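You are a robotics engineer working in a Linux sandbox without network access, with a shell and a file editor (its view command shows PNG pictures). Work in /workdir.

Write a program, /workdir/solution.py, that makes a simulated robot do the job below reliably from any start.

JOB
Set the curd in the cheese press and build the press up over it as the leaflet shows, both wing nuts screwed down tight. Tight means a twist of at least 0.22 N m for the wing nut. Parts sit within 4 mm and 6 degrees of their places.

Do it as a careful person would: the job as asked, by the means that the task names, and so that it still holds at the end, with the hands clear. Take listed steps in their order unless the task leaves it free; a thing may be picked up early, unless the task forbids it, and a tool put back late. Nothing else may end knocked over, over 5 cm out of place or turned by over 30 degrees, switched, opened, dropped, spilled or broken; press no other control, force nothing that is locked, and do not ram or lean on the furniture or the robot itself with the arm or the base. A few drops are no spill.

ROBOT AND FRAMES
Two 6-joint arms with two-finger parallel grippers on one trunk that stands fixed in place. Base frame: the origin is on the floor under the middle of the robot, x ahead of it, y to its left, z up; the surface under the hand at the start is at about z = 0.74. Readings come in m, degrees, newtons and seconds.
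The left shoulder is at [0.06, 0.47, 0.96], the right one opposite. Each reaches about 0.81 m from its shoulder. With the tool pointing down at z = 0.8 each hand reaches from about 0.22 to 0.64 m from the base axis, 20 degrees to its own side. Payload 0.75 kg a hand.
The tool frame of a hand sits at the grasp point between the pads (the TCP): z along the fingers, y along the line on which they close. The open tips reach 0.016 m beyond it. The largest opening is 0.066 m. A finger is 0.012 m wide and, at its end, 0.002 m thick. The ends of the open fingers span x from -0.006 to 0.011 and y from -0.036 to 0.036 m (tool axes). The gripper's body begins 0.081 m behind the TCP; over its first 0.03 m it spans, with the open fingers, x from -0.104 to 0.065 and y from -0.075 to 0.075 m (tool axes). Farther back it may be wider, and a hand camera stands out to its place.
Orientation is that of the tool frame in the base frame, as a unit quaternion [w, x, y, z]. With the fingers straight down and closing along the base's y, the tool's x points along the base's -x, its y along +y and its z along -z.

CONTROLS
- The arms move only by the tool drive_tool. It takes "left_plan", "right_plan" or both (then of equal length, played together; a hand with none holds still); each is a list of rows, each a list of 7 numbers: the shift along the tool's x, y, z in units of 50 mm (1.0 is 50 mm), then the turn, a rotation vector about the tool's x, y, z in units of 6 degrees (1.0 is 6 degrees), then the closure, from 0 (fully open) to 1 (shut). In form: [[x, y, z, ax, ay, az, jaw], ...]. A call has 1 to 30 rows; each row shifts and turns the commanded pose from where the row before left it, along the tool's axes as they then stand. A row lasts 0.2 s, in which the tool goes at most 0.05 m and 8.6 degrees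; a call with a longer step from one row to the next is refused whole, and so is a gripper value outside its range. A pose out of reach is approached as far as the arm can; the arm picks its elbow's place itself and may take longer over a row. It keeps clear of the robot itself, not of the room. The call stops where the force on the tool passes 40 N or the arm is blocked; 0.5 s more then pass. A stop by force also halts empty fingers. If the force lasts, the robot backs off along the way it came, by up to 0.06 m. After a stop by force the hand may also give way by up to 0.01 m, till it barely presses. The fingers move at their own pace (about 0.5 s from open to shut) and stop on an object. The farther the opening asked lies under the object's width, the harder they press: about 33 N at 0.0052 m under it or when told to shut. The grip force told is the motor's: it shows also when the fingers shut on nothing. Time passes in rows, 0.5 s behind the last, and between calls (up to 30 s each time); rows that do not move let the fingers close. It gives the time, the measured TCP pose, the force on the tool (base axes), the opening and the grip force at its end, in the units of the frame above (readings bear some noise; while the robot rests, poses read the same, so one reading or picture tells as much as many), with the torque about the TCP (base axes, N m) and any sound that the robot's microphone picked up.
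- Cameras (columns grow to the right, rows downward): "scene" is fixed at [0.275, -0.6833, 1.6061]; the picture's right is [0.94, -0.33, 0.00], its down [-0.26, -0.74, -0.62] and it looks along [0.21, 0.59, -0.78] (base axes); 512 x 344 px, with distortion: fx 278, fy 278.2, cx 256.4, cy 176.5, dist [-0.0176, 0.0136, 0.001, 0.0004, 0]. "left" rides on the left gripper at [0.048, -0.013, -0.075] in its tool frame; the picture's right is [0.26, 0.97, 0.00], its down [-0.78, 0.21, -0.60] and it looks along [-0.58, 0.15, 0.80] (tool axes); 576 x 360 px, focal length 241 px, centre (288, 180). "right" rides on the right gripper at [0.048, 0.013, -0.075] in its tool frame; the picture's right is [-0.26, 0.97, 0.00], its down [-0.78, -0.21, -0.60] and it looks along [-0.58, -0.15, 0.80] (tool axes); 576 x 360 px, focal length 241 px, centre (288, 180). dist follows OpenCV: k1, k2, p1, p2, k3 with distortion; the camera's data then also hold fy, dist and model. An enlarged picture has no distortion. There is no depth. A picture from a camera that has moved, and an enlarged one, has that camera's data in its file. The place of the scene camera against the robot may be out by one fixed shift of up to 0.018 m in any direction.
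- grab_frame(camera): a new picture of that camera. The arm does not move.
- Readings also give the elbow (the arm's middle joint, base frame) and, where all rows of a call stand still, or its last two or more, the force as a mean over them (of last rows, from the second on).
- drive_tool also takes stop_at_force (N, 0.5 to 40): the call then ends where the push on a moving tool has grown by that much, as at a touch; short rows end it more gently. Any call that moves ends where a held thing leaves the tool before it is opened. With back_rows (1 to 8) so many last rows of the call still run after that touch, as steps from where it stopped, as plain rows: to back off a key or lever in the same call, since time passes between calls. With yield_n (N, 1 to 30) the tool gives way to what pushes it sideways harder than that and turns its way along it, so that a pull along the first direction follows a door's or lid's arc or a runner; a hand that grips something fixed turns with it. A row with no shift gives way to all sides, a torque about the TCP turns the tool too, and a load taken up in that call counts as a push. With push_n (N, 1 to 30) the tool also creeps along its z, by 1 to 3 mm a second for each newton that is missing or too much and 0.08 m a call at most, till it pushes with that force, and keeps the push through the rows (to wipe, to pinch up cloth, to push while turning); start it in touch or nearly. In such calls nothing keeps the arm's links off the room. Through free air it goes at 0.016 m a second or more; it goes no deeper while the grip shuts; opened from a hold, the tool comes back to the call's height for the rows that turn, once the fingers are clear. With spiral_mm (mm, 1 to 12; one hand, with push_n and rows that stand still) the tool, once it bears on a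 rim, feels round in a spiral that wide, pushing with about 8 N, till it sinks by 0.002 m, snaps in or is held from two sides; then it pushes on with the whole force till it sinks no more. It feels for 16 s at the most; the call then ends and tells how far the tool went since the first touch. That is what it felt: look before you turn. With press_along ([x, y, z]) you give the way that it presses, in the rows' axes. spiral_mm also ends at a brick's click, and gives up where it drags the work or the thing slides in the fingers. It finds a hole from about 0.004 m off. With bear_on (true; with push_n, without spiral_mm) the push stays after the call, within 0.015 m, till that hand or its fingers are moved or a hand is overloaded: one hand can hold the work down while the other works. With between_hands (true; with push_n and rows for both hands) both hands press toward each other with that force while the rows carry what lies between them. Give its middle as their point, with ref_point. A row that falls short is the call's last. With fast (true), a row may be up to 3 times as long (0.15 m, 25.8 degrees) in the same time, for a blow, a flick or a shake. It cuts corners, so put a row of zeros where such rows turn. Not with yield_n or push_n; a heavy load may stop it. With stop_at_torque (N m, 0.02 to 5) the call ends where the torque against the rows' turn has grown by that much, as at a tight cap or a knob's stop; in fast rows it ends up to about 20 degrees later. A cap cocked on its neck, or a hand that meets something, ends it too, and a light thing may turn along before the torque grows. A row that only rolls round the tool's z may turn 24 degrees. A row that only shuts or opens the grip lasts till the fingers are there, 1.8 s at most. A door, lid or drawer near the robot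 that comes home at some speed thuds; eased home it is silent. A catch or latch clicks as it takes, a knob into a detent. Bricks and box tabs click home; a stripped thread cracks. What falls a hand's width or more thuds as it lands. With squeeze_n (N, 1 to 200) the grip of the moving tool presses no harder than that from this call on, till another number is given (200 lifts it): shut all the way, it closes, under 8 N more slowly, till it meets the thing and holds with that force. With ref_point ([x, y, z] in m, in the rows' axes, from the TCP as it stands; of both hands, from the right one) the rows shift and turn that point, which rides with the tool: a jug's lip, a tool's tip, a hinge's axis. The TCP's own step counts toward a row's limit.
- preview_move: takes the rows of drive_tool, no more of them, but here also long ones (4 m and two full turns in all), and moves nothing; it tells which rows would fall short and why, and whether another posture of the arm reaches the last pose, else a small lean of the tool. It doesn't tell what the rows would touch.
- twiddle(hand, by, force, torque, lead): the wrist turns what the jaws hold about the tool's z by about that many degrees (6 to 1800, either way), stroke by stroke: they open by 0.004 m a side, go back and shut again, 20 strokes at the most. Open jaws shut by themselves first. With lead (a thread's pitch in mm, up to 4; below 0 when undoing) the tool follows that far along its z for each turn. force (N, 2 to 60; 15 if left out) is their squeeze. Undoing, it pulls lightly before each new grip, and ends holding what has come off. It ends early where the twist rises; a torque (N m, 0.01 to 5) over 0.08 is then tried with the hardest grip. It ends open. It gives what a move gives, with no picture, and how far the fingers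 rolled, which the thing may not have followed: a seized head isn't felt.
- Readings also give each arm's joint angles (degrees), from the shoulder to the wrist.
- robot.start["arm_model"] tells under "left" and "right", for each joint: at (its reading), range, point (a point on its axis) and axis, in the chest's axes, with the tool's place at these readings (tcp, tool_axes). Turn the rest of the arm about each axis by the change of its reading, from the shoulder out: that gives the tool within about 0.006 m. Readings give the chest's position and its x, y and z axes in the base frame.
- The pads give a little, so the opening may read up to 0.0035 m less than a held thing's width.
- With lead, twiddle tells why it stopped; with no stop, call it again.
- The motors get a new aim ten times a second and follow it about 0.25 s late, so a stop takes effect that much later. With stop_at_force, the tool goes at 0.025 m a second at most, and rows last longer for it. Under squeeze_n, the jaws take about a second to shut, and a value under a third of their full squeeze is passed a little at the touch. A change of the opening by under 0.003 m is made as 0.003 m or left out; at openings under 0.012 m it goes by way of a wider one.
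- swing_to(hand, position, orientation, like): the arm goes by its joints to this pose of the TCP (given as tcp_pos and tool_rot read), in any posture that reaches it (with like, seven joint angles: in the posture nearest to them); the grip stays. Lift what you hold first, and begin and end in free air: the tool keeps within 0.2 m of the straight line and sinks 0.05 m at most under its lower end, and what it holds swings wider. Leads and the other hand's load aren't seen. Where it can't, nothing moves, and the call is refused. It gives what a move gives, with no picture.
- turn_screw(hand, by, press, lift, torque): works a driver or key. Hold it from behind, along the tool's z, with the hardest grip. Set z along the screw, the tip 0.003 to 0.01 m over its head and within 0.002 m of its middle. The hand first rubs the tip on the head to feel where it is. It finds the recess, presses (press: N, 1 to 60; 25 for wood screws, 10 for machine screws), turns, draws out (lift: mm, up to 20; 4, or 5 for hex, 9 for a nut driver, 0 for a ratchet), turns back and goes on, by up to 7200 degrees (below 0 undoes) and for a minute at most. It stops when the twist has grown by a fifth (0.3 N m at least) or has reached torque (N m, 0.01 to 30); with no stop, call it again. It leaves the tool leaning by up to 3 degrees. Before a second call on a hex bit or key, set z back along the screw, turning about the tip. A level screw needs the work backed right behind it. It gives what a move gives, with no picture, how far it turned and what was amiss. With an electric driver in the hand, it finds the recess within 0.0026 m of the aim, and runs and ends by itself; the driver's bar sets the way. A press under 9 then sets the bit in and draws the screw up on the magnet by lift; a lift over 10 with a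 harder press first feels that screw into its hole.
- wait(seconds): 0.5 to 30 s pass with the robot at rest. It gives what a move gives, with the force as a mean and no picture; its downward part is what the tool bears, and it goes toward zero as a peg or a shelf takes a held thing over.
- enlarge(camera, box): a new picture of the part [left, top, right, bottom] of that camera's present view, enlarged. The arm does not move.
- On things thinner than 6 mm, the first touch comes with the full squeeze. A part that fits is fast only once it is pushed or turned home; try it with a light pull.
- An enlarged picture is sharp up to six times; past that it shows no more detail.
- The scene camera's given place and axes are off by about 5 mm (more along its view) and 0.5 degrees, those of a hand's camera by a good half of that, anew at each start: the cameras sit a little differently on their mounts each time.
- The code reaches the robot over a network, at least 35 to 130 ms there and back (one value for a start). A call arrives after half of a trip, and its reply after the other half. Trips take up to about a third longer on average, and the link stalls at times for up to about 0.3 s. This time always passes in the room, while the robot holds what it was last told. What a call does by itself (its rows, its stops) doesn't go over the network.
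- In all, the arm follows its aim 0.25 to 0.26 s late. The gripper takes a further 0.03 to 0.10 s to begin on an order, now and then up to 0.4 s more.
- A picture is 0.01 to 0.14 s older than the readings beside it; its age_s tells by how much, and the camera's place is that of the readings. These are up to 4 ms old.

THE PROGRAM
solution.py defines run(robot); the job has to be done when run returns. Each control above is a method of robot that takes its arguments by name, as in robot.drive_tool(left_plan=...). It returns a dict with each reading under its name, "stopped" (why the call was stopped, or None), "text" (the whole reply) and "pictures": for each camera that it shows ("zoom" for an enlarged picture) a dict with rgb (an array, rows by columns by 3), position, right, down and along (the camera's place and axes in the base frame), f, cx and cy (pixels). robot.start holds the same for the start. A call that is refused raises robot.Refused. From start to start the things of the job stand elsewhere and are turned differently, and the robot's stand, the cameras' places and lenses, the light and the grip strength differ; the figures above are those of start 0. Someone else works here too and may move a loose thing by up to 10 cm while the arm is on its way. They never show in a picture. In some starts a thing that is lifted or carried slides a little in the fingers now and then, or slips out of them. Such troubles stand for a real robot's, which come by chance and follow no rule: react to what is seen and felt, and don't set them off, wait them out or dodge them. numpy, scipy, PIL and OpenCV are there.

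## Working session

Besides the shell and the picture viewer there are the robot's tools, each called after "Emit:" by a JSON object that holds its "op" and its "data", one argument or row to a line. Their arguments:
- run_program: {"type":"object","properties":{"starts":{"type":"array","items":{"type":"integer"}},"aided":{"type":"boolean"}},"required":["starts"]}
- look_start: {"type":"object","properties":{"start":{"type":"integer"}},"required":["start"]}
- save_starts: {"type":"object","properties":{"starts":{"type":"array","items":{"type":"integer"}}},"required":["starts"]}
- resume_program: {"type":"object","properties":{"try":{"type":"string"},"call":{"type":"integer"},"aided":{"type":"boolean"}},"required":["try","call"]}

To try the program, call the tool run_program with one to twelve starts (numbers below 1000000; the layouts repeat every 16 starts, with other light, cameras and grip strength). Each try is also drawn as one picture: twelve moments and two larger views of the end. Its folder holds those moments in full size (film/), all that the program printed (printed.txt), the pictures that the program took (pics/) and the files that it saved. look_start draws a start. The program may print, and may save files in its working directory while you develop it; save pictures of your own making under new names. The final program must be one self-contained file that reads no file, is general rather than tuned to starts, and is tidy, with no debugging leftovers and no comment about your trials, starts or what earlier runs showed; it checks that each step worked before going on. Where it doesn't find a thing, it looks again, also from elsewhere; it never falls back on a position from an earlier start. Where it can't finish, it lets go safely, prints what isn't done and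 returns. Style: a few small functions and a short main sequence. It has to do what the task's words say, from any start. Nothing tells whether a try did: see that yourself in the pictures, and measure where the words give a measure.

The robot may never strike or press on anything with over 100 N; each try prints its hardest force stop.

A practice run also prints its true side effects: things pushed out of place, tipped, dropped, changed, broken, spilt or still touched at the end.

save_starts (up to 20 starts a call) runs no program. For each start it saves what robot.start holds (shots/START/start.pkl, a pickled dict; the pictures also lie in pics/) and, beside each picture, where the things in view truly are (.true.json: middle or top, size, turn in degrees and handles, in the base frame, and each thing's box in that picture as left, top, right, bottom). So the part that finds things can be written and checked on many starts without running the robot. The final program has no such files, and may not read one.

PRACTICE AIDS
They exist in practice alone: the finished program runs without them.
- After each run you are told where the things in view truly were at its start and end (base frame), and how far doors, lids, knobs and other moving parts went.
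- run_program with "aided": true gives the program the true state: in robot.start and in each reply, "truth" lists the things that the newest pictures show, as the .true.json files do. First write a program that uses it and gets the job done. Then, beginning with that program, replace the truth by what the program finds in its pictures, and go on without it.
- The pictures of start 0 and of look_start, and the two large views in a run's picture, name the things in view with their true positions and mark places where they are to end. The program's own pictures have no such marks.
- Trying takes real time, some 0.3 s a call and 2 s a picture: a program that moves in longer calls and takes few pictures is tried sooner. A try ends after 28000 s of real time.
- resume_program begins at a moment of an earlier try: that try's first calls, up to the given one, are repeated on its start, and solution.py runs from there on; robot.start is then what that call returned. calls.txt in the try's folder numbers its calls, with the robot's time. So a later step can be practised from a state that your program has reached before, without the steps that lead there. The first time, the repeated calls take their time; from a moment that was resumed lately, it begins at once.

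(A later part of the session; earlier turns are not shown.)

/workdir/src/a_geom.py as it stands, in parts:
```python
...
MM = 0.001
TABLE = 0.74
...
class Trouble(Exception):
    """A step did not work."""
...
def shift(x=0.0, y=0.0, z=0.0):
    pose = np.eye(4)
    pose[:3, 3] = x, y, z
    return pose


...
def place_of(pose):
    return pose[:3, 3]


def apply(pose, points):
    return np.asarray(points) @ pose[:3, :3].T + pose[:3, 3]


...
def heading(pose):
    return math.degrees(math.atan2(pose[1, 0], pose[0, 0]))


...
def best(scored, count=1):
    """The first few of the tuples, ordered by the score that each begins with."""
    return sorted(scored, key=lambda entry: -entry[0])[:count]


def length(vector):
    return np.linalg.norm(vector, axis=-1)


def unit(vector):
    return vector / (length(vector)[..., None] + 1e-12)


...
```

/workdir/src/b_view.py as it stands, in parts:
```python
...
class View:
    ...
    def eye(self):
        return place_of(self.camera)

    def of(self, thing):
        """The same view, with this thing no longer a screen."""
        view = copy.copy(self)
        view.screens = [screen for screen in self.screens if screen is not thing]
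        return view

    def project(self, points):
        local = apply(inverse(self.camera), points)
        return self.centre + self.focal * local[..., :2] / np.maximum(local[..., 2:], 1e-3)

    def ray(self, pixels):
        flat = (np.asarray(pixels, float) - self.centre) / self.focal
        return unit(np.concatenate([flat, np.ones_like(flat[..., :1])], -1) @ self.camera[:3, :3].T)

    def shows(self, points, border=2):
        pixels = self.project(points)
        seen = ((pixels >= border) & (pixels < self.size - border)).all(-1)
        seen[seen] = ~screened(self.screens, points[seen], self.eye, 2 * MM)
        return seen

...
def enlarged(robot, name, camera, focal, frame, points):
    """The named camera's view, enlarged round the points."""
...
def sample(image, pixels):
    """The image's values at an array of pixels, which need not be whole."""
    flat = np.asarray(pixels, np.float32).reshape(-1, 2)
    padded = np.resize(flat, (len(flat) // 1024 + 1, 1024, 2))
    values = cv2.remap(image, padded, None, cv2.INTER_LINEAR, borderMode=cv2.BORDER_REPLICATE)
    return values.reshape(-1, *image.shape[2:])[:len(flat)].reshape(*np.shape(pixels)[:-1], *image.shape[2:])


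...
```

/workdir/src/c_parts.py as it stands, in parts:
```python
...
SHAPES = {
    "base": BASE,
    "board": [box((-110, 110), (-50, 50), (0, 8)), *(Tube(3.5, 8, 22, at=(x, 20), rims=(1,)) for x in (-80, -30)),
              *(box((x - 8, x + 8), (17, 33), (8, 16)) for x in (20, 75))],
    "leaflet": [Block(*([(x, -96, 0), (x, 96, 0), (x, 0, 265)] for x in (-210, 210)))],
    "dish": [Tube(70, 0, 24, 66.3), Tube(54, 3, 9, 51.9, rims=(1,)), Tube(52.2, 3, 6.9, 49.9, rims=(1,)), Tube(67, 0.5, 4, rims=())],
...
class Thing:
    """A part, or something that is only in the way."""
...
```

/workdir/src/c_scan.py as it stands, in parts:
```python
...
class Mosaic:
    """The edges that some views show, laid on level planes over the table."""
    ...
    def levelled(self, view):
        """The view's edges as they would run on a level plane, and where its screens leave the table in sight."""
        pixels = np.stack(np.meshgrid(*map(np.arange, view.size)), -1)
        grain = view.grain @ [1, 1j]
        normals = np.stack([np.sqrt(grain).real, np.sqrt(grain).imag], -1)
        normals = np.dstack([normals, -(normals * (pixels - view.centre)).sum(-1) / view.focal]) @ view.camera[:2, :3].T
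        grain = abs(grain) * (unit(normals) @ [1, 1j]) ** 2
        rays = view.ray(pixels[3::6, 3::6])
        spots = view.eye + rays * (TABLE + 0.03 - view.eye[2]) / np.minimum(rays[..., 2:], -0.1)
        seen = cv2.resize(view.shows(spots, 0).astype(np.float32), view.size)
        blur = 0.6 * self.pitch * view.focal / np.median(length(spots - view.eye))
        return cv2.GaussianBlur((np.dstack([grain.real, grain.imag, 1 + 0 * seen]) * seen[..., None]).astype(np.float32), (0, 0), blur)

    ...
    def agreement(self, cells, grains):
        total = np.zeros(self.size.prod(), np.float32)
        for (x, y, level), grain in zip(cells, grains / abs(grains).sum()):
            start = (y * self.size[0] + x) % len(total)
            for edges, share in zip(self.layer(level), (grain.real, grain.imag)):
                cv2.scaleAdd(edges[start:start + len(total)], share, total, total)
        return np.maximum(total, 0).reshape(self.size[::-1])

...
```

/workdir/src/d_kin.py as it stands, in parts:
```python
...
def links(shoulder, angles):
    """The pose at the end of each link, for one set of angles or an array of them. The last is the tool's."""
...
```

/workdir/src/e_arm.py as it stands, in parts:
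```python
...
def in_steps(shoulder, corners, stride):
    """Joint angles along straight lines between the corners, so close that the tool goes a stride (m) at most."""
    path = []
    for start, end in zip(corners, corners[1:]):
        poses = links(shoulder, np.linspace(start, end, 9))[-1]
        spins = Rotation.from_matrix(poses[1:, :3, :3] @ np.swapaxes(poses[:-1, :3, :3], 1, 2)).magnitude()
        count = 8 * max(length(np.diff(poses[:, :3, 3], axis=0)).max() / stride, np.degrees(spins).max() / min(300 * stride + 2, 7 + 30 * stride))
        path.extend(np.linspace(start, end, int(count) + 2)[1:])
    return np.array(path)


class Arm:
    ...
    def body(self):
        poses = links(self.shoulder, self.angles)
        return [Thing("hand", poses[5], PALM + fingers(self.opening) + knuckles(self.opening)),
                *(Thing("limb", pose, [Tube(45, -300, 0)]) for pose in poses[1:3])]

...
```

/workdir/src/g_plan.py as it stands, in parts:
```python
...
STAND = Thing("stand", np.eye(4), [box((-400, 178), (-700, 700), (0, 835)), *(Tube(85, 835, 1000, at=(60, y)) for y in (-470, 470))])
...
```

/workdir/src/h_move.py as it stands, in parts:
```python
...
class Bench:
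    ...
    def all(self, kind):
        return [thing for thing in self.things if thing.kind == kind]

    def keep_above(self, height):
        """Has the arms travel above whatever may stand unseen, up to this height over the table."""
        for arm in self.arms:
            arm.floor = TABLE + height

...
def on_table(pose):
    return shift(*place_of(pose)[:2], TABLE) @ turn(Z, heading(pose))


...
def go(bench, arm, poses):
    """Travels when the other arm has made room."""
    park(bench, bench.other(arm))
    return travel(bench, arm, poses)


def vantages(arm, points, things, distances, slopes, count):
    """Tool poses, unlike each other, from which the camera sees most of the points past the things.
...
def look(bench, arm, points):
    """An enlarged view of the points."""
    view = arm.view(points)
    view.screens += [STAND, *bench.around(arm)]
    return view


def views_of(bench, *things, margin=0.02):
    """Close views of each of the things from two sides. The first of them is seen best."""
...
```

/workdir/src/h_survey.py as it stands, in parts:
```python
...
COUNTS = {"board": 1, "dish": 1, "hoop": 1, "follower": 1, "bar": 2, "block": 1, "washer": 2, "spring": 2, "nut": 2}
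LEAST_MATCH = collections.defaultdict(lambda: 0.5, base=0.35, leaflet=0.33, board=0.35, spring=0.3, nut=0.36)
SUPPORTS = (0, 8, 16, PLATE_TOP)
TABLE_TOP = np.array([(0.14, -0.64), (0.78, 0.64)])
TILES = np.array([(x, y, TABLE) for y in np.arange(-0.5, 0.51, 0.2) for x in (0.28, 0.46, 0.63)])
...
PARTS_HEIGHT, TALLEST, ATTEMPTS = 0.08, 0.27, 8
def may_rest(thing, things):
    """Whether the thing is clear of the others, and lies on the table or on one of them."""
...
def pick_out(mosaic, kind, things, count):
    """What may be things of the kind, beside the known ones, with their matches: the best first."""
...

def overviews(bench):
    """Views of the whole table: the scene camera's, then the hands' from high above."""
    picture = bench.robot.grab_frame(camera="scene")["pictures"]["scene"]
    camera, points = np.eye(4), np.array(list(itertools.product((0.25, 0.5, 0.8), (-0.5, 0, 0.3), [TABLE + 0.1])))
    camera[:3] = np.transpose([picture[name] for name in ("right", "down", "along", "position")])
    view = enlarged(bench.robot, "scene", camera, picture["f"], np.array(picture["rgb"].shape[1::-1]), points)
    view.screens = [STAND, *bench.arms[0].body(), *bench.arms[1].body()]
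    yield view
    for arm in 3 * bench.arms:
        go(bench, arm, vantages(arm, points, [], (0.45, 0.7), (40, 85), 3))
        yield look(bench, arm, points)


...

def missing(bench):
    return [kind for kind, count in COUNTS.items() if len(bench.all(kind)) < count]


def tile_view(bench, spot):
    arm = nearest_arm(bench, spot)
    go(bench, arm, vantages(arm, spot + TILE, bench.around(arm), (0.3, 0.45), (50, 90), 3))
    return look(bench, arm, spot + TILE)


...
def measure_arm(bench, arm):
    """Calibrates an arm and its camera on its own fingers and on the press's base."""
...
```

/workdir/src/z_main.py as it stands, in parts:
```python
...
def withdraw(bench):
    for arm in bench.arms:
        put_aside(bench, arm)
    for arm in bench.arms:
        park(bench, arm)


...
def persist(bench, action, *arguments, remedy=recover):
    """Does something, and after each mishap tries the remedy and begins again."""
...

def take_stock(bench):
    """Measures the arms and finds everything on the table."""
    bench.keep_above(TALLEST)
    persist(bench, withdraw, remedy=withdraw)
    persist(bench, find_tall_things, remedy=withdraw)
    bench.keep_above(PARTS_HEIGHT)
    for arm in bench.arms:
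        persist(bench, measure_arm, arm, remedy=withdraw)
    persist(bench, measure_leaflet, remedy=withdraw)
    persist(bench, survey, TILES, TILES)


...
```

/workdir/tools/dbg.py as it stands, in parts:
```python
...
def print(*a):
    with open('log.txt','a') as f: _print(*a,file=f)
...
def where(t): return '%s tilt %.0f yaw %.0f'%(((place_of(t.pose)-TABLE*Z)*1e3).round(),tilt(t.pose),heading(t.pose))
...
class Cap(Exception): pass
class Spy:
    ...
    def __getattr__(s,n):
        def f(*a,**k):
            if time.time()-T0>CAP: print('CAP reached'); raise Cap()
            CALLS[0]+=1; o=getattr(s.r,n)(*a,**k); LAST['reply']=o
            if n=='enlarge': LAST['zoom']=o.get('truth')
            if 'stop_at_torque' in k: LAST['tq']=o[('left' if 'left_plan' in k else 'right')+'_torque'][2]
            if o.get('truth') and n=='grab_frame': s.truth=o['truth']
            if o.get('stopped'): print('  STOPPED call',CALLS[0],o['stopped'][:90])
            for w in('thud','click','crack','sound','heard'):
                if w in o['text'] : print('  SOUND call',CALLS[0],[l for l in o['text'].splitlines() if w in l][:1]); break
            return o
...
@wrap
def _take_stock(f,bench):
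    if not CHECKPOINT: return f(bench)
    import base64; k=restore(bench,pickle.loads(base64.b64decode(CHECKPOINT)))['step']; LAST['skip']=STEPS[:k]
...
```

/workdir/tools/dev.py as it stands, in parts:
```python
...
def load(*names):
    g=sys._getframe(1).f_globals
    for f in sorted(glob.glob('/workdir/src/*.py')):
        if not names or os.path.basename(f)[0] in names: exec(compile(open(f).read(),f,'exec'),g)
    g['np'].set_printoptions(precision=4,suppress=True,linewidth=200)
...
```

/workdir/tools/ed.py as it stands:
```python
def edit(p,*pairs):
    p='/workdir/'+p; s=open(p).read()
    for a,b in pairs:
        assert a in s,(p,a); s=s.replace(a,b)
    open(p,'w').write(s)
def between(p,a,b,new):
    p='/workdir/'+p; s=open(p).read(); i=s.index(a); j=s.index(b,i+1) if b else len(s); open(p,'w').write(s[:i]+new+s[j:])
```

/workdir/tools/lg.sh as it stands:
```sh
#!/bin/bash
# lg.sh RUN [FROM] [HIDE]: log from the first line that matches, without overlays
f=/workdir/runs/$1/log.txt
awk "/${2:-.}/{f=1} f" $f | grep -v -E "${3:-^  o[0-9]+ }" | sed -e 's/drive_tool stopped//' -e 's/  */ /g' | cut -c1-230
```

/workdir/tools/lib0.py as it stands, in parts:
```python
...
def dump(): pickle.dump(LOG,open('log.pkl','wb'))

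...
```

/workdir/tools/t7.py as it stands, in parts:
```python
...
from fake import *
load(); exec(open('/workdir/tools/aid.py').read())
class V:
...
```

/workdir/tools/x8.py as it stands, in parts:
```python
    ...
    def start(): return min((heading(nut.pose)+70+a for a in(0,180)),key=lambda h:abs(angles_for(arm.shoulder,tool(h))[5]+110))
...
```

View /workdir/pics/m.png

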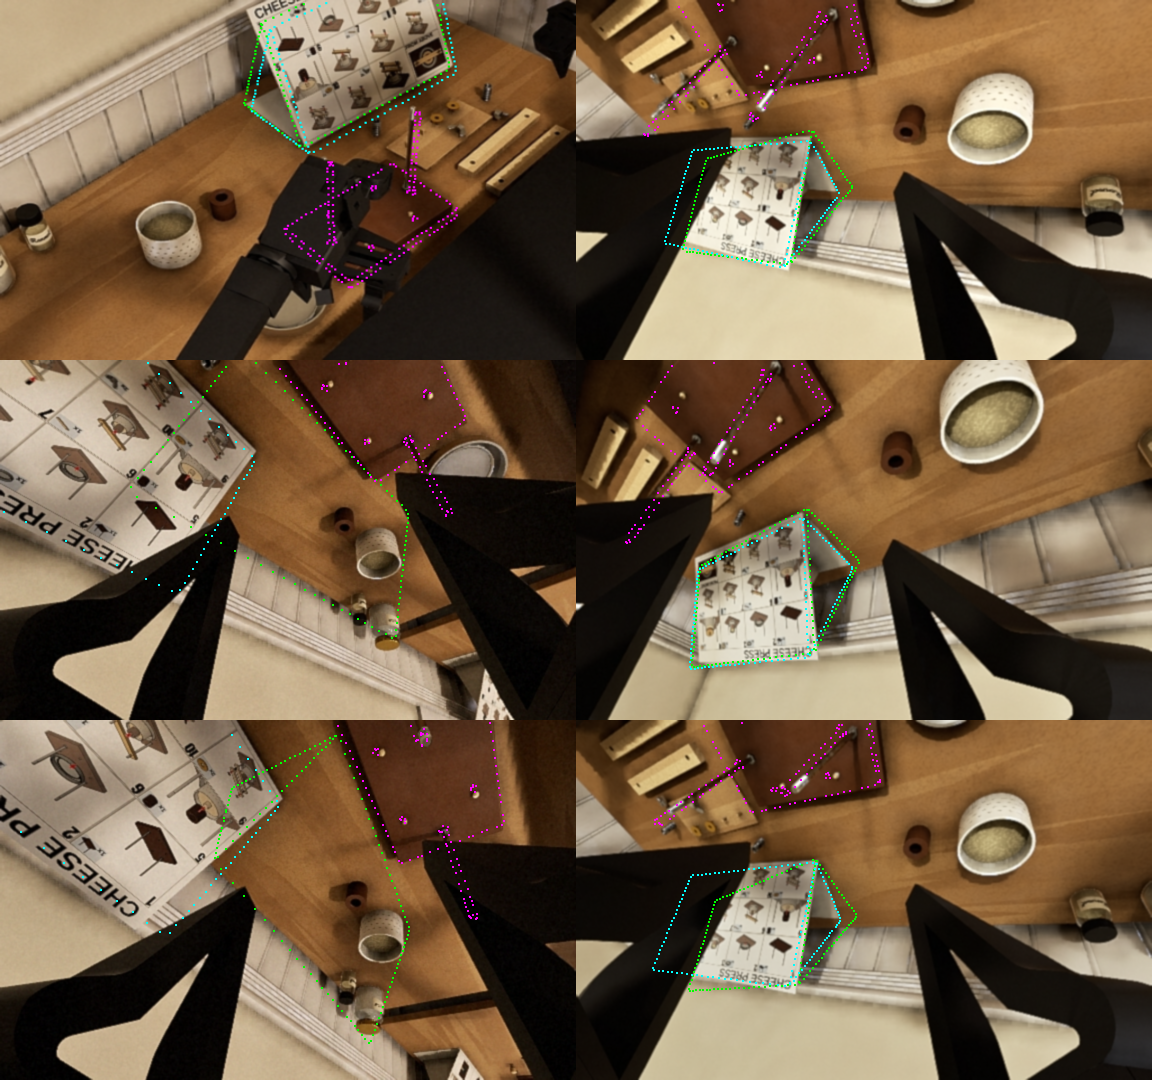

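```bash
cd /workdir; grep -E "tall|leaflet match" runs/031_start*/log.txt | cut -c1-200; python3 - <<'E'
import json,glob
for s in range(16):
    T={}
    for f in glob.glob(f'/workdir/shots/{s}/pics/*.true.json'):
        t=json.load(open(f))
        for x in (t if isinstance(t,list) else t.get('things',t)): T[x['name']]=x
    print(s,[(k[:12],x['centre'][:2],x['yaw']) for k,x in T.items() if k.split()[-1] not in('nut','spring','washer','block','bar','dish','hoop','follower','board')])
E
tools/lg.sh 031_start15 "PLAN hoop" | head -40; tail -30 runs/031_start15/printed.txt | cut -c1-300
```

```text
runs/031_start0/log.txt:tall [('base', '[429. -39.   0.] tilt 0 yaw 84'), ('leaflet', '[ 737. -336.    0.] tilt 0 yaw -90')] call 6
runs/031_start10/log.txt:tall [('leaflet', '[ 737. -216.    0.] tilt 0 yaw -88'), ('base', '[356. -18.   0.] tilt 0 yaw 70')] call 8
runs/031_start12/log.txt:tall [('base', '[537.  43.   0.] tilt 0 yaw 7'), ('leaflet', '[ 681. -320.    0.] tilt 0 yaw -90')] call 6
runs/031_start13/log.txt:tall [('base', '[375. -50.   0.] tilt 0 yaw 92'), ('leaflet', '[ 681. -344.    0.] tilt 0 yaw -102')] call 14
runs/031_start14/log.txt:tall [('base', '[461.  36.   0.] tilt 0 yaw 162'), ('leaflet', '[ 745. -216.    0.] tilt 0 yaw -90')] call 6
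runs/031_start15/log.txt:tall [('base', '[466.  -2.   0.] tilt 0 yaw 82'), ('leaflet', '[ 705. -256.    0.] tilt 0 yaw -90')] call 14
runs/031_start2/log.txt:tall [('leaflet', '[ 697. -208.    0.] tilt 0 yaw -92'), ('base', '[473.   6.   0.] tilt 0 yaw 96')] call 8
runs/031_start2/log.txt:  o2 leaflet match 0.15 step [-0.4   1.85  0.   -0.   -0.    0.49] call 76
runs/031_start3/log.txt:tall [('base', '[397.  44.   0.] tilt 0 yaw 87'), ('leaflet', '[ 729. -296.    0.] tilt 0 yaw -90')] call 6
runs/031_start4/log.txt:tall [('base', '[368.  61.   0.] tilt 0 yaw 88'), ('leaflet', '[ 761. -240.    0.] tilt 0 yaw -84')] call 6
runs/031_start7/log.txt:tall [('base', '[462.  53.   0.] tilt 0 yaw 90'), ('leaflet', '[ 753. -280.    0.] tilt 0 yaw -90')] call 6
runs/031_start8/log.txt:tall [('base', '[433.  53.   0.] tilt 0 yaw 89'), ('leaflet', '[ 777. -224.    0.] tilt 0 yaw -88')] call 6
runs/031_start9/log.txt:TROUBLE the press's base or the leaflet is not to be found call 23 in ['run', 'take_stock', 'persist', 'find_tall_things']
runs/031_start9/log.txt:TROUBLE the press's base or the leaflet is not to be found call 44 in ['run', 'take_stock', 'persist', 'find_tall_things']
runs/031_start9/log.txt:TROUBLE the press's base or the leaflet is not to be found call 65 in ['run', 'take_stock', 'persist', 'find_tall_things']
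runs/031_start9/log.txt:TROUBLE the press's base or the leaflet is not to be found call 86 in ['run', 'take_stock', 'persist', 'find_tall_things']
runs/031_start9/log.txt:TROUBLE the press's base or the leaflet is not to be found call 107 in ['run', 'take_stock', 'persist', 'find_tall_things']
runs/031_start9/log.txt:TROUBLE the press's base or the leaflet is not to be found call 128 in ['run', 'take_stock', 'persist', 'find_tall_things']
runs/031_start9/log.txt:TROUBLE the press's base or the leaflet is not to be found call 149 in ['run', 'take_stock', 'persist', 'find_tall_things']
0 [('press base', [0.425, -0.034], -95.0)]
1 [('press base', [0.392, -0.069], -86.0), ('leaflet', [0.69, -0.277], -87.0)]
2 [('press base', [0.456, -0.005], 98.0), ('leaflet', [0.723, -0.205], -91.0)]
3 [('press base', [0.393, 0.031], -93.0), ('leaflet', [0.73, -0.301], -88.0)]
4 [('press base', [0.37, 0.042], -92.0)]
5 [('press base', [0.424, 0.018], -88.0), ('leaflet', [0.711, -0.237], -82.0)]
6 [('press base', [0.422, -0.016], -88.0), ('leaflet', [0.741, -0.27], -87.0)]
7 [('press base', [0.465, 0.05], -90.0), ('leaflet', [0.762, -0.272], -90.0)]
8 [('press base', [0.435, 0.047], -91.0)]
9 [('press base', [0.358, -0.091], -97.0), ('leaflet', [0.651, -0.388], -97.0)]
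10 [('press base', [0.364, 0.0], -111.0), ('leaflet', [0.718, -0.232], -88.0)]
11 [('press base', [0.356, -0.102], -23.0), ('leaflet', [0.735, -0.409], -95.0)]
12 [('press base', [0.548, 0.032], 7.0)]
13 [('press base', [0.382, -0.022], 92.0)]
14 [('press base', [0.461, 0.036], -18.0), ('leaflet', [0.743, -0.216], -91.0)]
15 [('press base', [0.473, -0.001], -94.0), ('leaflet', [0.757, -0.24], -84.0)]
PLAN hoop [688. 122. 1.] tilt 0 yaw -0 left lean 40 [ -2. -47. 73.] final call 255
 STOPPED call 269 stopped in row 5 (left hand): the force on the tool passed its limit at 40 N (the readings
TROUBLE the left arm was stopped on its way call 269 in ['find_mouth', 'carry', 'go', 'travel']
 examined hoop True [290. 1. 2.] tilt 0 yaw -150 moved [-10. 1. 2.] call 287
 examined base True [473. -5. 0.] tilt 0 yaw 86 moved [ 0. -1. 0.] call 294
SURVEY errors leaflet 53, board 1, hoop 416, follower 2, bar 2, bar 1, block 3, washer 2, washer 2, spring 296, spring 1, nut 2, nut 1 call 294 t 3090
PLAN hoop [290. 1. 2.] tilt 0 yaw -150 right lean 20 [ 1. 47. 73.] final call 294
 STOPPED call 311 stopped in row 22 (right hand): the force on the tool passed its limit at 40 N (the readin
TROUBLE the right arm was stopped on its way call 311 in ['fit_part', 'find_mouth', 'go', 'travel']
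 examined hoop True [299. -6. 1.] tilt 0 yaw 75 moved [-1. -6. 1.] call 324
 examined base True [473. -4. 0.] tilt 0 yaw 86 moved [-0. 0. 0.] call 329
SURVEY errors leaflet 53, board 1, hoop 410, follower 2, bar 1, bar 1, block 3, washer 2, washer 2, spring 296, spring 1, nut 2, nut 1 call 329 t 3206
PLAN hoop [299. -6. 1.] tilt 0 yaw 75 right lean 20 [ 1. 47. 73.] final call 329
 STOPPED call 345 stopped in row 18 (right hand): the force on the tool passed its limit at 42 N (the readin
TROUBLE the right arm was stopped on its way call 345 in ['fit_part', 'find_mouth', 'go', 'travel']
TROUBLE the right arm cannot go straight there call 348 in ['put_aside', 'set_down', 'settle', 'glide']
 examined hoop True [303. 1. 0.] tilt 0 yaw 150 moved [3. 1. 0.] call 361
 examined base True [473. -4. 0.] tilt 0 yaw 86 moved [ 0. -0. 0.] call 367
SURVEY errors leaflet 53, board 1, hoop 404, follower 2, bar 2, bar 1, block 3, washer 2, washer 2, spring 296, spring 1, nut 2, nut 1 call 367 t 3324
PLAN hoop [303. 1. 0.] tilt 0 yaw 150 right lean 20 [ 1. 47. 73.] final call 367
 mouth [-1.03 0.58 0.28] q [54. 58. 44. -1. 58. -3.]
 sink 31.5 [ 0.62 1.03 0. -0.21 0.19] F [-1.5 -2.8 3. ] m 0.71 o80 call 389
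 sighted hoop foot 30.9 [ 2.1 -0.2 30.8] tilt 0.2 o84
 TRUTH [0.473, -0.001] -94.0 dish[-2, 0, 26]/0 hoop[-2, 0, 30]/0 t 3386
PLAN follower [640. 298. 1.] tilt 0 yaw 0 left lean 20 [ 0. 0. 33.] final call 398
 STOPPED call 411 stopped in row 5 (left hand): the held thing left the tool; the commanded pose is now the 
TROUBLE the follower slipped out of the fingers call 411 in ['glide', 'drive', 'send', 'lost']
 examined base True [473. -4. 0.] tilt 0 yaw 86 moved [-0. 1. 0.] call 417
 examined follower True [637. 299. 1.] tilt 1 yaw 0 moved [-0. 0. 1.] call 426
SURVEY errors leaflet 53, board 2, bar 2, bar 20, block 3, washer 2, washer 2, spring 91, spring 2, nut 2, nut 1, follower 1 call 426 t 3452
PLAN follower [637. 299. 1.] tilt 1 yaw 0 left lean 20 [ 0. 0. 33.] final call 426
 mouth [0.19 1.02 0.96] q [-46. 61. 33. -7. 68. 19.]
 sink 98.7 [ 0.05 -0.54 -0.18 -0.06 -0.07] F [ 2.7 -2.9 3.4] m 0.55 o97 call 448
 sink 93.0 [0.58 0.02 0.14 0.05 0.09] F [ 0.7 -1.3 3.1] m 0.30 o98 call 450
 sink 84.2 [-0.25 0.06 0.43 0.42 0.19] F [-8. 8.8 1.4] m 0.38 o99 call 452
 sink 79.2 [ 1.2 -1.23 0.01 -0.16 -0.01] F [ 11.8 -12.3 -1.4] m 0.35 o100 call 454
 sighted follower foot 80.0 [ 1.1 -1.2 79.1] tilt 1.1 o104
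 TRUTH [0.473, -0.001] -94.0 dish[-1, 0, 26]/0 hoop[-1, 1, 30]/0 follower[-1, 1, 78]/0 t 3534
PLAN block [538. 498. 2.] tilt 0 yaw 0 left lean 20 [ 1. 0. 43.] final call 466
 mouth [0.13 0.94 1.17] q [-48. 60. 32. -6. 69. 18.]
```

```bash
cd /workdir; sed -n '262,272p' runs/031_start15/calls.txt | cut -c1-400; echo; sed -n '1316,1324p' runs/031_start14/calls.txt | cut -c1-400; grep -B8 "STOPPED call 1322" runs/031_start14/log.txt | cut -c1-200; ls runs/031_start15/ | grep -v "^o\|^ck"; ls runs/031_start15/film | head -20; cat runs/031_start15/printed.txt | head
```

```text
262 876.7 s drive_tool
263 877.0 s enlarge
264 879.4 s drive_tool
265 880.5 s drive_tool
266 882.0 s drive_tool
267 883.5 s drive_tool
268 885.4 s drive_tool
269 894.0 s drive_tool
270 896.0 s drive_tool
271 932.7 s drive_tool
272 939.6 s drive_tool

1316 2698.2 s drive_tool
1317 2700.0 s drive_tool
1318 2700.3 s enlarge
1319 2705.1 s drive_tool
1320 2705.3 s enlarge
1321 2717.3 s drive_tool
1322 2720.7 s drive_tool
1323 2722.8 s drive_tool
1324 2728.8 s drive_tool
PLAN nut [ 395. -237.    7.] tilt 92 yaw 57 right lean 90 [17. -6.  6.] via [ 0.49 -0.45  0.75] call 1292
  o346 nut match 0.66 step [-0.56 -0.48  0.05 -0.01 -0.01 -0.03] call 1296
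  o347 nut match 0.64 step [ 0.   -0.15  0.12 -0.04 -0.05  1.03] call 1303
  o348 nut match 0.60 step [ 0.21  0.17  0.26 -0.18  0.23 -0.03] call 1309
  o0 picked nut ['0.63(493,-450,5)', '0.18(494,-459,8)', '0.17(510,-466,8)', '0.16(505,-455,8)', '0.16(501,-446,8)']
  o350 nut match 0.58 step [ 0.62  2.47 -3.29 -9.07  6.71  0.88] call 1320
  examined nut True [ 493. -450.    5.] tilt 92 yaw -142 moved [ 0.  3. -3.] call 1320
PLAN nut [ 543. -169.    7.] tilt 87 yaw 104 right lean 80 [12.  0. 14.] final call 1320
  STOPPED call 1322 stopped in row 11 (right hand): the force on the tool passed its limit at 40 N (the readin
calls.txt
film
film.png
log.txt
pics
printed.txt
solution.py
00_0s.png
01_83s.png
02_196s.png
03_567s.png
04_984s.png
05_1363s.png
06_1794s.png
07_2244s.png
08_2799s.png
09_3449s.png
10_4028s.png
11_4254s.png
```

```bash
cd /workdir; cat > solution.py <<'E'
def run(robot):
    print(robot.start["text"][:1500])
    robot.grab_frame(camera="scene"); robot.grab_frame(camera="left"); robot.grab_frame(camera="right")
E
```

```text
(no output)
```

Emit:
{"op": "resume_program", "data": {
  "try": "031_start15",
  "call": 269,
  "aided": true
}}

```text
start 15: the program ran to its end; ended at 894 s after 3 calls; force stops 1, the hardest at 40 N; side effects: cheese hoop is still touched; cheese hoop does not stay where it was left; picture: runs/032_start15/film.png
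truly, at the start (base frame, m): press base middle [0.473, -0.001, 0.857], turned -94.0 degrees; whey dish middle [0.372, 0.24, 0.752], turned -81.0 degrees; curd hoop middle [0.688, 0.126, 0.777], turned -81.0 degrees; round follower middle [0.638, 0.302, 0.756], turned 177.0 degrees; pusher block middle [0.536, 0.501, 0.762], turned 128.0 degrees; cross bar middle [0.298, -0.19, 0.749], turned 81.0 degrees; coil spring middle [0.305, -0.008, 0.76], turned -39.0 degrees; coil spring middle [0.6, -0.041, 0.76], turned -48.0 degrees; cross bar middle [0.399, -0.312, 0.749], turned -83.0 degrees; brass washer middle [0.545, -0.308, 0.757], turned -81.0 degrees; brass washer middle [0.554, -0.363, 0.757], turned -81.0 degrees; wing nut middle [0.549, -0.414, 0.748], turned -59.0 degrees; wing nut middle [0.476, -0.315, 0.756], turned -105.0 degrees; press parts board middle [0.517, -0.292, 0.751], turned -81.0 degrees; leaflet middle [0.757, -0.24, 0.873], turned -84.0 degrees
truly, at the end (base frame, m): press base middle [0.473, -0.001, 0.857], turned -94.0 degrees; whey dish middle [0.473, -0.001, 0.778], turned -89.0 degrees; curd hoop middle [0.674, 0.134, 0.833], turned -78.0 degrees; round follower middle [0.638, 0.302, 0.756], turned 177.0 degrees; pusher block middle [0.536, 0.501, 0.762], turned 128.0 degrees; cross bar middle [0.298, -0.19, 0.749], turned 81.0 degrees; coil spring middle [0.305, -0.008, 0.76], turned -39.0 degrees; coil spring middle [0.6, -0.041, 0.76], turned -48.0 degrees; cross bar middle [0.399, -0.312, 0.749], turned -83.0 degrees; brass washer middle [0.545, -0.308, 0.757], turned -81.0 degrees; brass washer middle [0.554, -0.363, 0.757], turned -81.0 degrees; wing nut middle [0.549, -0.414, 0.748], turned -59.0 degrees; wing nut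 middle [0.476, -0.315, 0.756], turned -105.0 degrees; leaflet middle [0.757, -0.24, 0.873], turned -84.0 degrees; rennet jar middle [0.845, 0.42, 0.786], turned -100.0 degrees; press parts board middle [0.517, -0.292, 0.751], turned -81.0 degrees
time: 894.0
left_tcp_pos: [0.6434, 0.0973, 0.8681]
left_tool_rot: [0.262, 0.387, 0.875, -0.124]
left_force: [-4.7, 1.9, -1.1]
left_torque: [-0.05, 0.3, 0.01]
left_opening: 0.0044
left_grasp_force: 32.6
left_joint angles: [29.5, 59.2, 0.0, 36.1, 13.4, 53.4, -23.2]
left_elbow: [0.3109, 0.328, 1.0622]
right_tcp_pos: [0.1044, -0.2696, 1.0999]
right_tool_rot: [0.001, -0.608, 0.794, 0.015]
right_force: [-0.5, 1.0, -0.7]
right_torque: [0.03, -0.04, -0.06]
right_opening: 0.0162
right_grasp_force: 0.0
right_joint angles: [76.3, -29.3, 0.0, 109.9, 1.3, 98.2, 1.6]
right_elbow: [0.0371, -0.5622, 1.2511]
left joints allow a turn about the tool's z of: [150.0, -200.0]
chest position: [0.0, 0.0, 0.9602]
chest axes: [[1.0, 0.0, -0.0001], [0.0, 1.0, 0.0], [0.0001, 0.0, 1.0]]
stops so far: 1, the hardest at 40 N
stopped in row 5 (left hand): the force on the tool passed its limit at 40 N (the readings are from after the stop); the commanded pose is now the measured one
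```

```bash
cd /workdir; cp -r src src_old31
cat > /tmp/e.py <<'E'
import sys; sys.path.insert(0,'/workdir/tools')
from ed import *
between('src/h_survey.py','def overviews(bench):','def missing(bench):','''def scene_view(bench, points):
    picture, camera = bench.robot.grab_frame(camera="scene")["pictures"]["scene"], np.eye(4)
    camera[:3] = np.transpose([picture[name] for name in ("right", "down", "along", "position")])
    view = enlarged(bench.robot, "scene", camera, picture["f"], np.array(picture["rgb"].shape[1::-1]), points)
    view.screens = [STAND, *bench.arms[0].body(), *bench.arms[1].body()]
    return view


def overviews(bench):
    """Views of the whole table: by turns the scene camera's, and a hand's from high above."""
    points = np.array(list(itertools.product((0.25, 0.5, 0.8), (-0.55, 0, 0.25), (TABLE, TABLE + TALLEST))))
    for arm in 3 * bench.arms:
        yield scene_view(bench, points)
        go(bench, arm, vantages(arm, points, [], (0.45, 0.7), (40, 85), 3))
        yield look(bench, arm, points)


def spot_leaflet(views, middle, reach, pitch):
    """The score and the pose, within reach of the middle, with which the four sides of the leaflet's face best suit the views."""
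    face, steps, fits = SHAPES["leaflet"][0].corners[[0, 3, 5, 2]], np.arange(-reach, reach, pitch), []
    points, spots = np.linspace(face, np.roll(face, 1, 0), 18, axis=1), middle + list(itertools.product(steps[abs(steps) < 0.25], steps, [0]))
    masks = [view.shows(view.eye + 0.9 * view.ray(view.pixels()), 4).astype(np.float32) for view in views]
    for stance in (turn(Z, yaw) for yaw in range(-120, -59, 2)):
        total = count = 0
        for view, mask in zip(views, masks):
            pixels, blur = view.project(spots[:, None, None] + apply(stance, points)), 0.6 * pitch * view.focal / length(view.eye - middle)
            seen, normals = sample(mask, pixels), unit(pixels[:, :, -1:] - pixels[:, :, :1])[..., ::-1] * [1, -1]
            total, count = total + view.agreement(pixels, normals, blur) * seen, count + seen
        scores = np.sqrt(np.maximum((total / np.maximum(count, 1)).mean(-1), 0)).mean(-1) ** 2
        fits.append((scores.max(), shift(*spots[scores.argmax()]) @ stance))
    return best(fits)[0]


def find_tall_things(bench):
    """Finds the press's base and the leaflet roughly. The more views there have been, the less clear the best of them need be."""
    bases, leaflets = [], []
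    for count, view in enumerate(overviews(bench)):
        leaflets.append(spot_leaflet([view], np.array([0.7, 0, TABLE]), 0.6, 0.008))
        leaflet_match, pose = best(leaflets)[0]
        leaflet = Thing("leaflet", shift(-0.025) @ pose)
        bases += pick_out(Mosaic([view], TABLE_TOP, 5 * MM), "base", [leaflet], 12)
        base_match, base = best([(score * may_rest(base, [leaflet]), base) for score, base in bases])[0]
        if min(base_match, leaflet_match) > 0.36 - 0.01 * count:
            bench.things, bench.base, base.pose, base.fitted = [base, leaflet], base, on_table(base.pose), True
            return
    raise Trouble("the press's base or the leaflet is not to be found")


def measure_leaflet(bench):
    """Measures the leaflet from close up. Till then it is taken to stand somewhat nearer than it seemed."""
    leaflet = bench.all("leaflet")[0]
    views = [view.of(leaflet) for _ in range(2) for view in views_of(bench, leaflet, margin=0.06)]
    score, pose = spot_leaflet(views, place_of(leaflet.pose) + 0.025 * X, 0.08, 0.004)
    if score < LEAST_MATCH["leaflet"]:
        raise Trouble("the leaflet is not where it seemed")
    leaflet.pose = pose


''')
edit('src/b_view.py',('''    def project(self, points):''','''    def pixels(self):
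        return np.stack(np.meshgrid(*map(np.arange, self.size)), -1)

    def project(self, points):'''))
edit('src/c_scan.py',("pixels = np.stack(np.meshgrid(*map(np.arange, view.size)), -1)\n        grain = view.grain @ [1, 1j]","pixels, grain = view.pixels(), view.grain @ [1, 1j]"))
edit('src/h_survey.py',("base=0.35, leaflet=0.33","base=0.35, leaflet=0.25"))
between('src/z_main.py','def take_stock(bench):','def run(robot):','''def get_bearings(bench):
    """Finds the tall things and measures the arms against the press's base."""
    bench.keep_above(TALLEST)
    withdraw(bench)
    find_tall_things(bench)
    bench.keep_above(PARTS_HEIGHT)
    for arm in bench.arms:
        arm.sightings = []
    for arm in bench.arms:
        measure_arm(bench, arm)
    measure_leaflet(bench)


def take_stock(bench):
    persist(bench, get_bearings, remedy=withdraw)
    persist(bench, survey, TILES, TILES)


''')
edit('src/e_arm.py',('''    """Joint angles along straight lines between the corners, so close that the tool goes a stride (m) at most."""
    path = []
    for start, end in zip(corners, corners[1:]):
        poses = links(shoulder, np.linspace(start, end, 9))[-1]
        spins = Rotation.from_matrix(poses[1:, :3, :3] @ np.swapaxes(poses[:-1, :3, :3], 1, 2)).magnitude()
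        count = 8 * max(length(np.diff(poses[:, :3, 3], axis=0)).max() / stride, np.degrees(spins).max() / min(300 * stride + 2, 7 + 30 * stride))
''','''    """Joint angles along straight lines between the corners, so close that the tool goes a stride (m) at most.
    The elbow goes slowly when it is nearly straight, where its drag reads as a great force."""
    path = []
    for start, end in zip(corners, corners[1:]):
        poses = links(shoulder, np.linspace(start, end, 9))[-1]
        spins = Rotation.from_matrix(poses[1:, :3, :3] @ np.swapaxes(poses[:-1, :3, :3], 1, 2)).magnitude()
        count = max(8 * length(np.diff(poses[:, :3, 3], axis=0)).max() / stride, abs(end - start)[2] / max(0.12 * min(start[2], end[2]), 2),
                    8 * np.degrees(spins).max() / min(300 * stride + 2, 7 + 30 * stride))
'''))
edit('tools/dbg.py',("if o.get('stopped'): print('  STOPPED call',CALLS[0],o['stopped'][:90])",
"""if o.get('stopped'):
                side='left' if 'left_plan' in k else 'right'; print('  STOPPED call',CALLS[0],o['stopped'][:70],'of',len(k.get(side+'_plan',())),o[side+'_tcp_pos'],o[side+'_joint angles'])"""),
("@wrap\ndef _take_stock(f,bench):","""LOOKS=[]
def state(bench):
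    return dict(arms=[dict(readings=a.readings,flaws=a.flaws,opening=a.opening,force=a.force,load=a.load and (bench.things.index(a.load[0]),a.load[1])) for a in bench.arms],things=[{k:v for k,v in t.__dict__.items() if k!='solids'} for t in bench.things])
@wrap
def _look(f,bench,arm,points):
    v=f(bench,arm,points); names=[f.name for f in traceback.extract_stack()[:-1] if f.name[0] not in '_<'][-5:]
    with open('looks.pkl','ab') as o: pickle.dump(dict(call=CALLS[0],side=arm.side,by=names,truth=LAST.get('zoom'),**state(bench)),o)
    return v
@wrap
def _measure_leaflet(f,bench):
    try: f(bench)
    finally: print('leaflet',where(bench.all('leaflet')[0]),[(t['centre'],t['yaw']) for t in LAST.get('zoom') or [] if t['name']=='leaflet'],'call',CALLS[0])
@wrap
def _spot_leaflet(f,*a):
    r=f(*a); print('  o0 leaflet %.2f'%r[0],place_of(r[1]),round(heading(r[1]))); return r
@wrap
def _take_stock(f,bench):"""))
E
python3 /tmp/e.py
cat > tools/x9.py <<'E'
# data for the survey benchmark: tiles twice, then close-ups of the small parts (by truth)
def take_stock(bench):
    persist(bench, get_bearings, remedy=withdraw); T={}
    for k in range(2):
        for spot in TILES:
            try: tile_view(bench,spot)
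            except Trouble: continue
            for t in LAST['zoom']: T[t['name'],tuple(t['centre'])]=t
    pickle.dump(list(T.values()),open('truth.pkl','wb'))
    b=[t for t in T.values() if t['name']=='press base'][0]; d=(place_of(bench.base.pose)-b['centre'])*[1,1,0]
    for t in T.values():
        if t['name'].split()[-1] in('nut','spring'):
            try: views_of(bench,Thing('nut',shift(*(t['centre']+d-.008*Z))),margin=.025)
            except Trouble: pass
    raise Cap()
E
python3 tools/build.py tools/dbg.py tools/x9.py
```

```text
1906 lines
```

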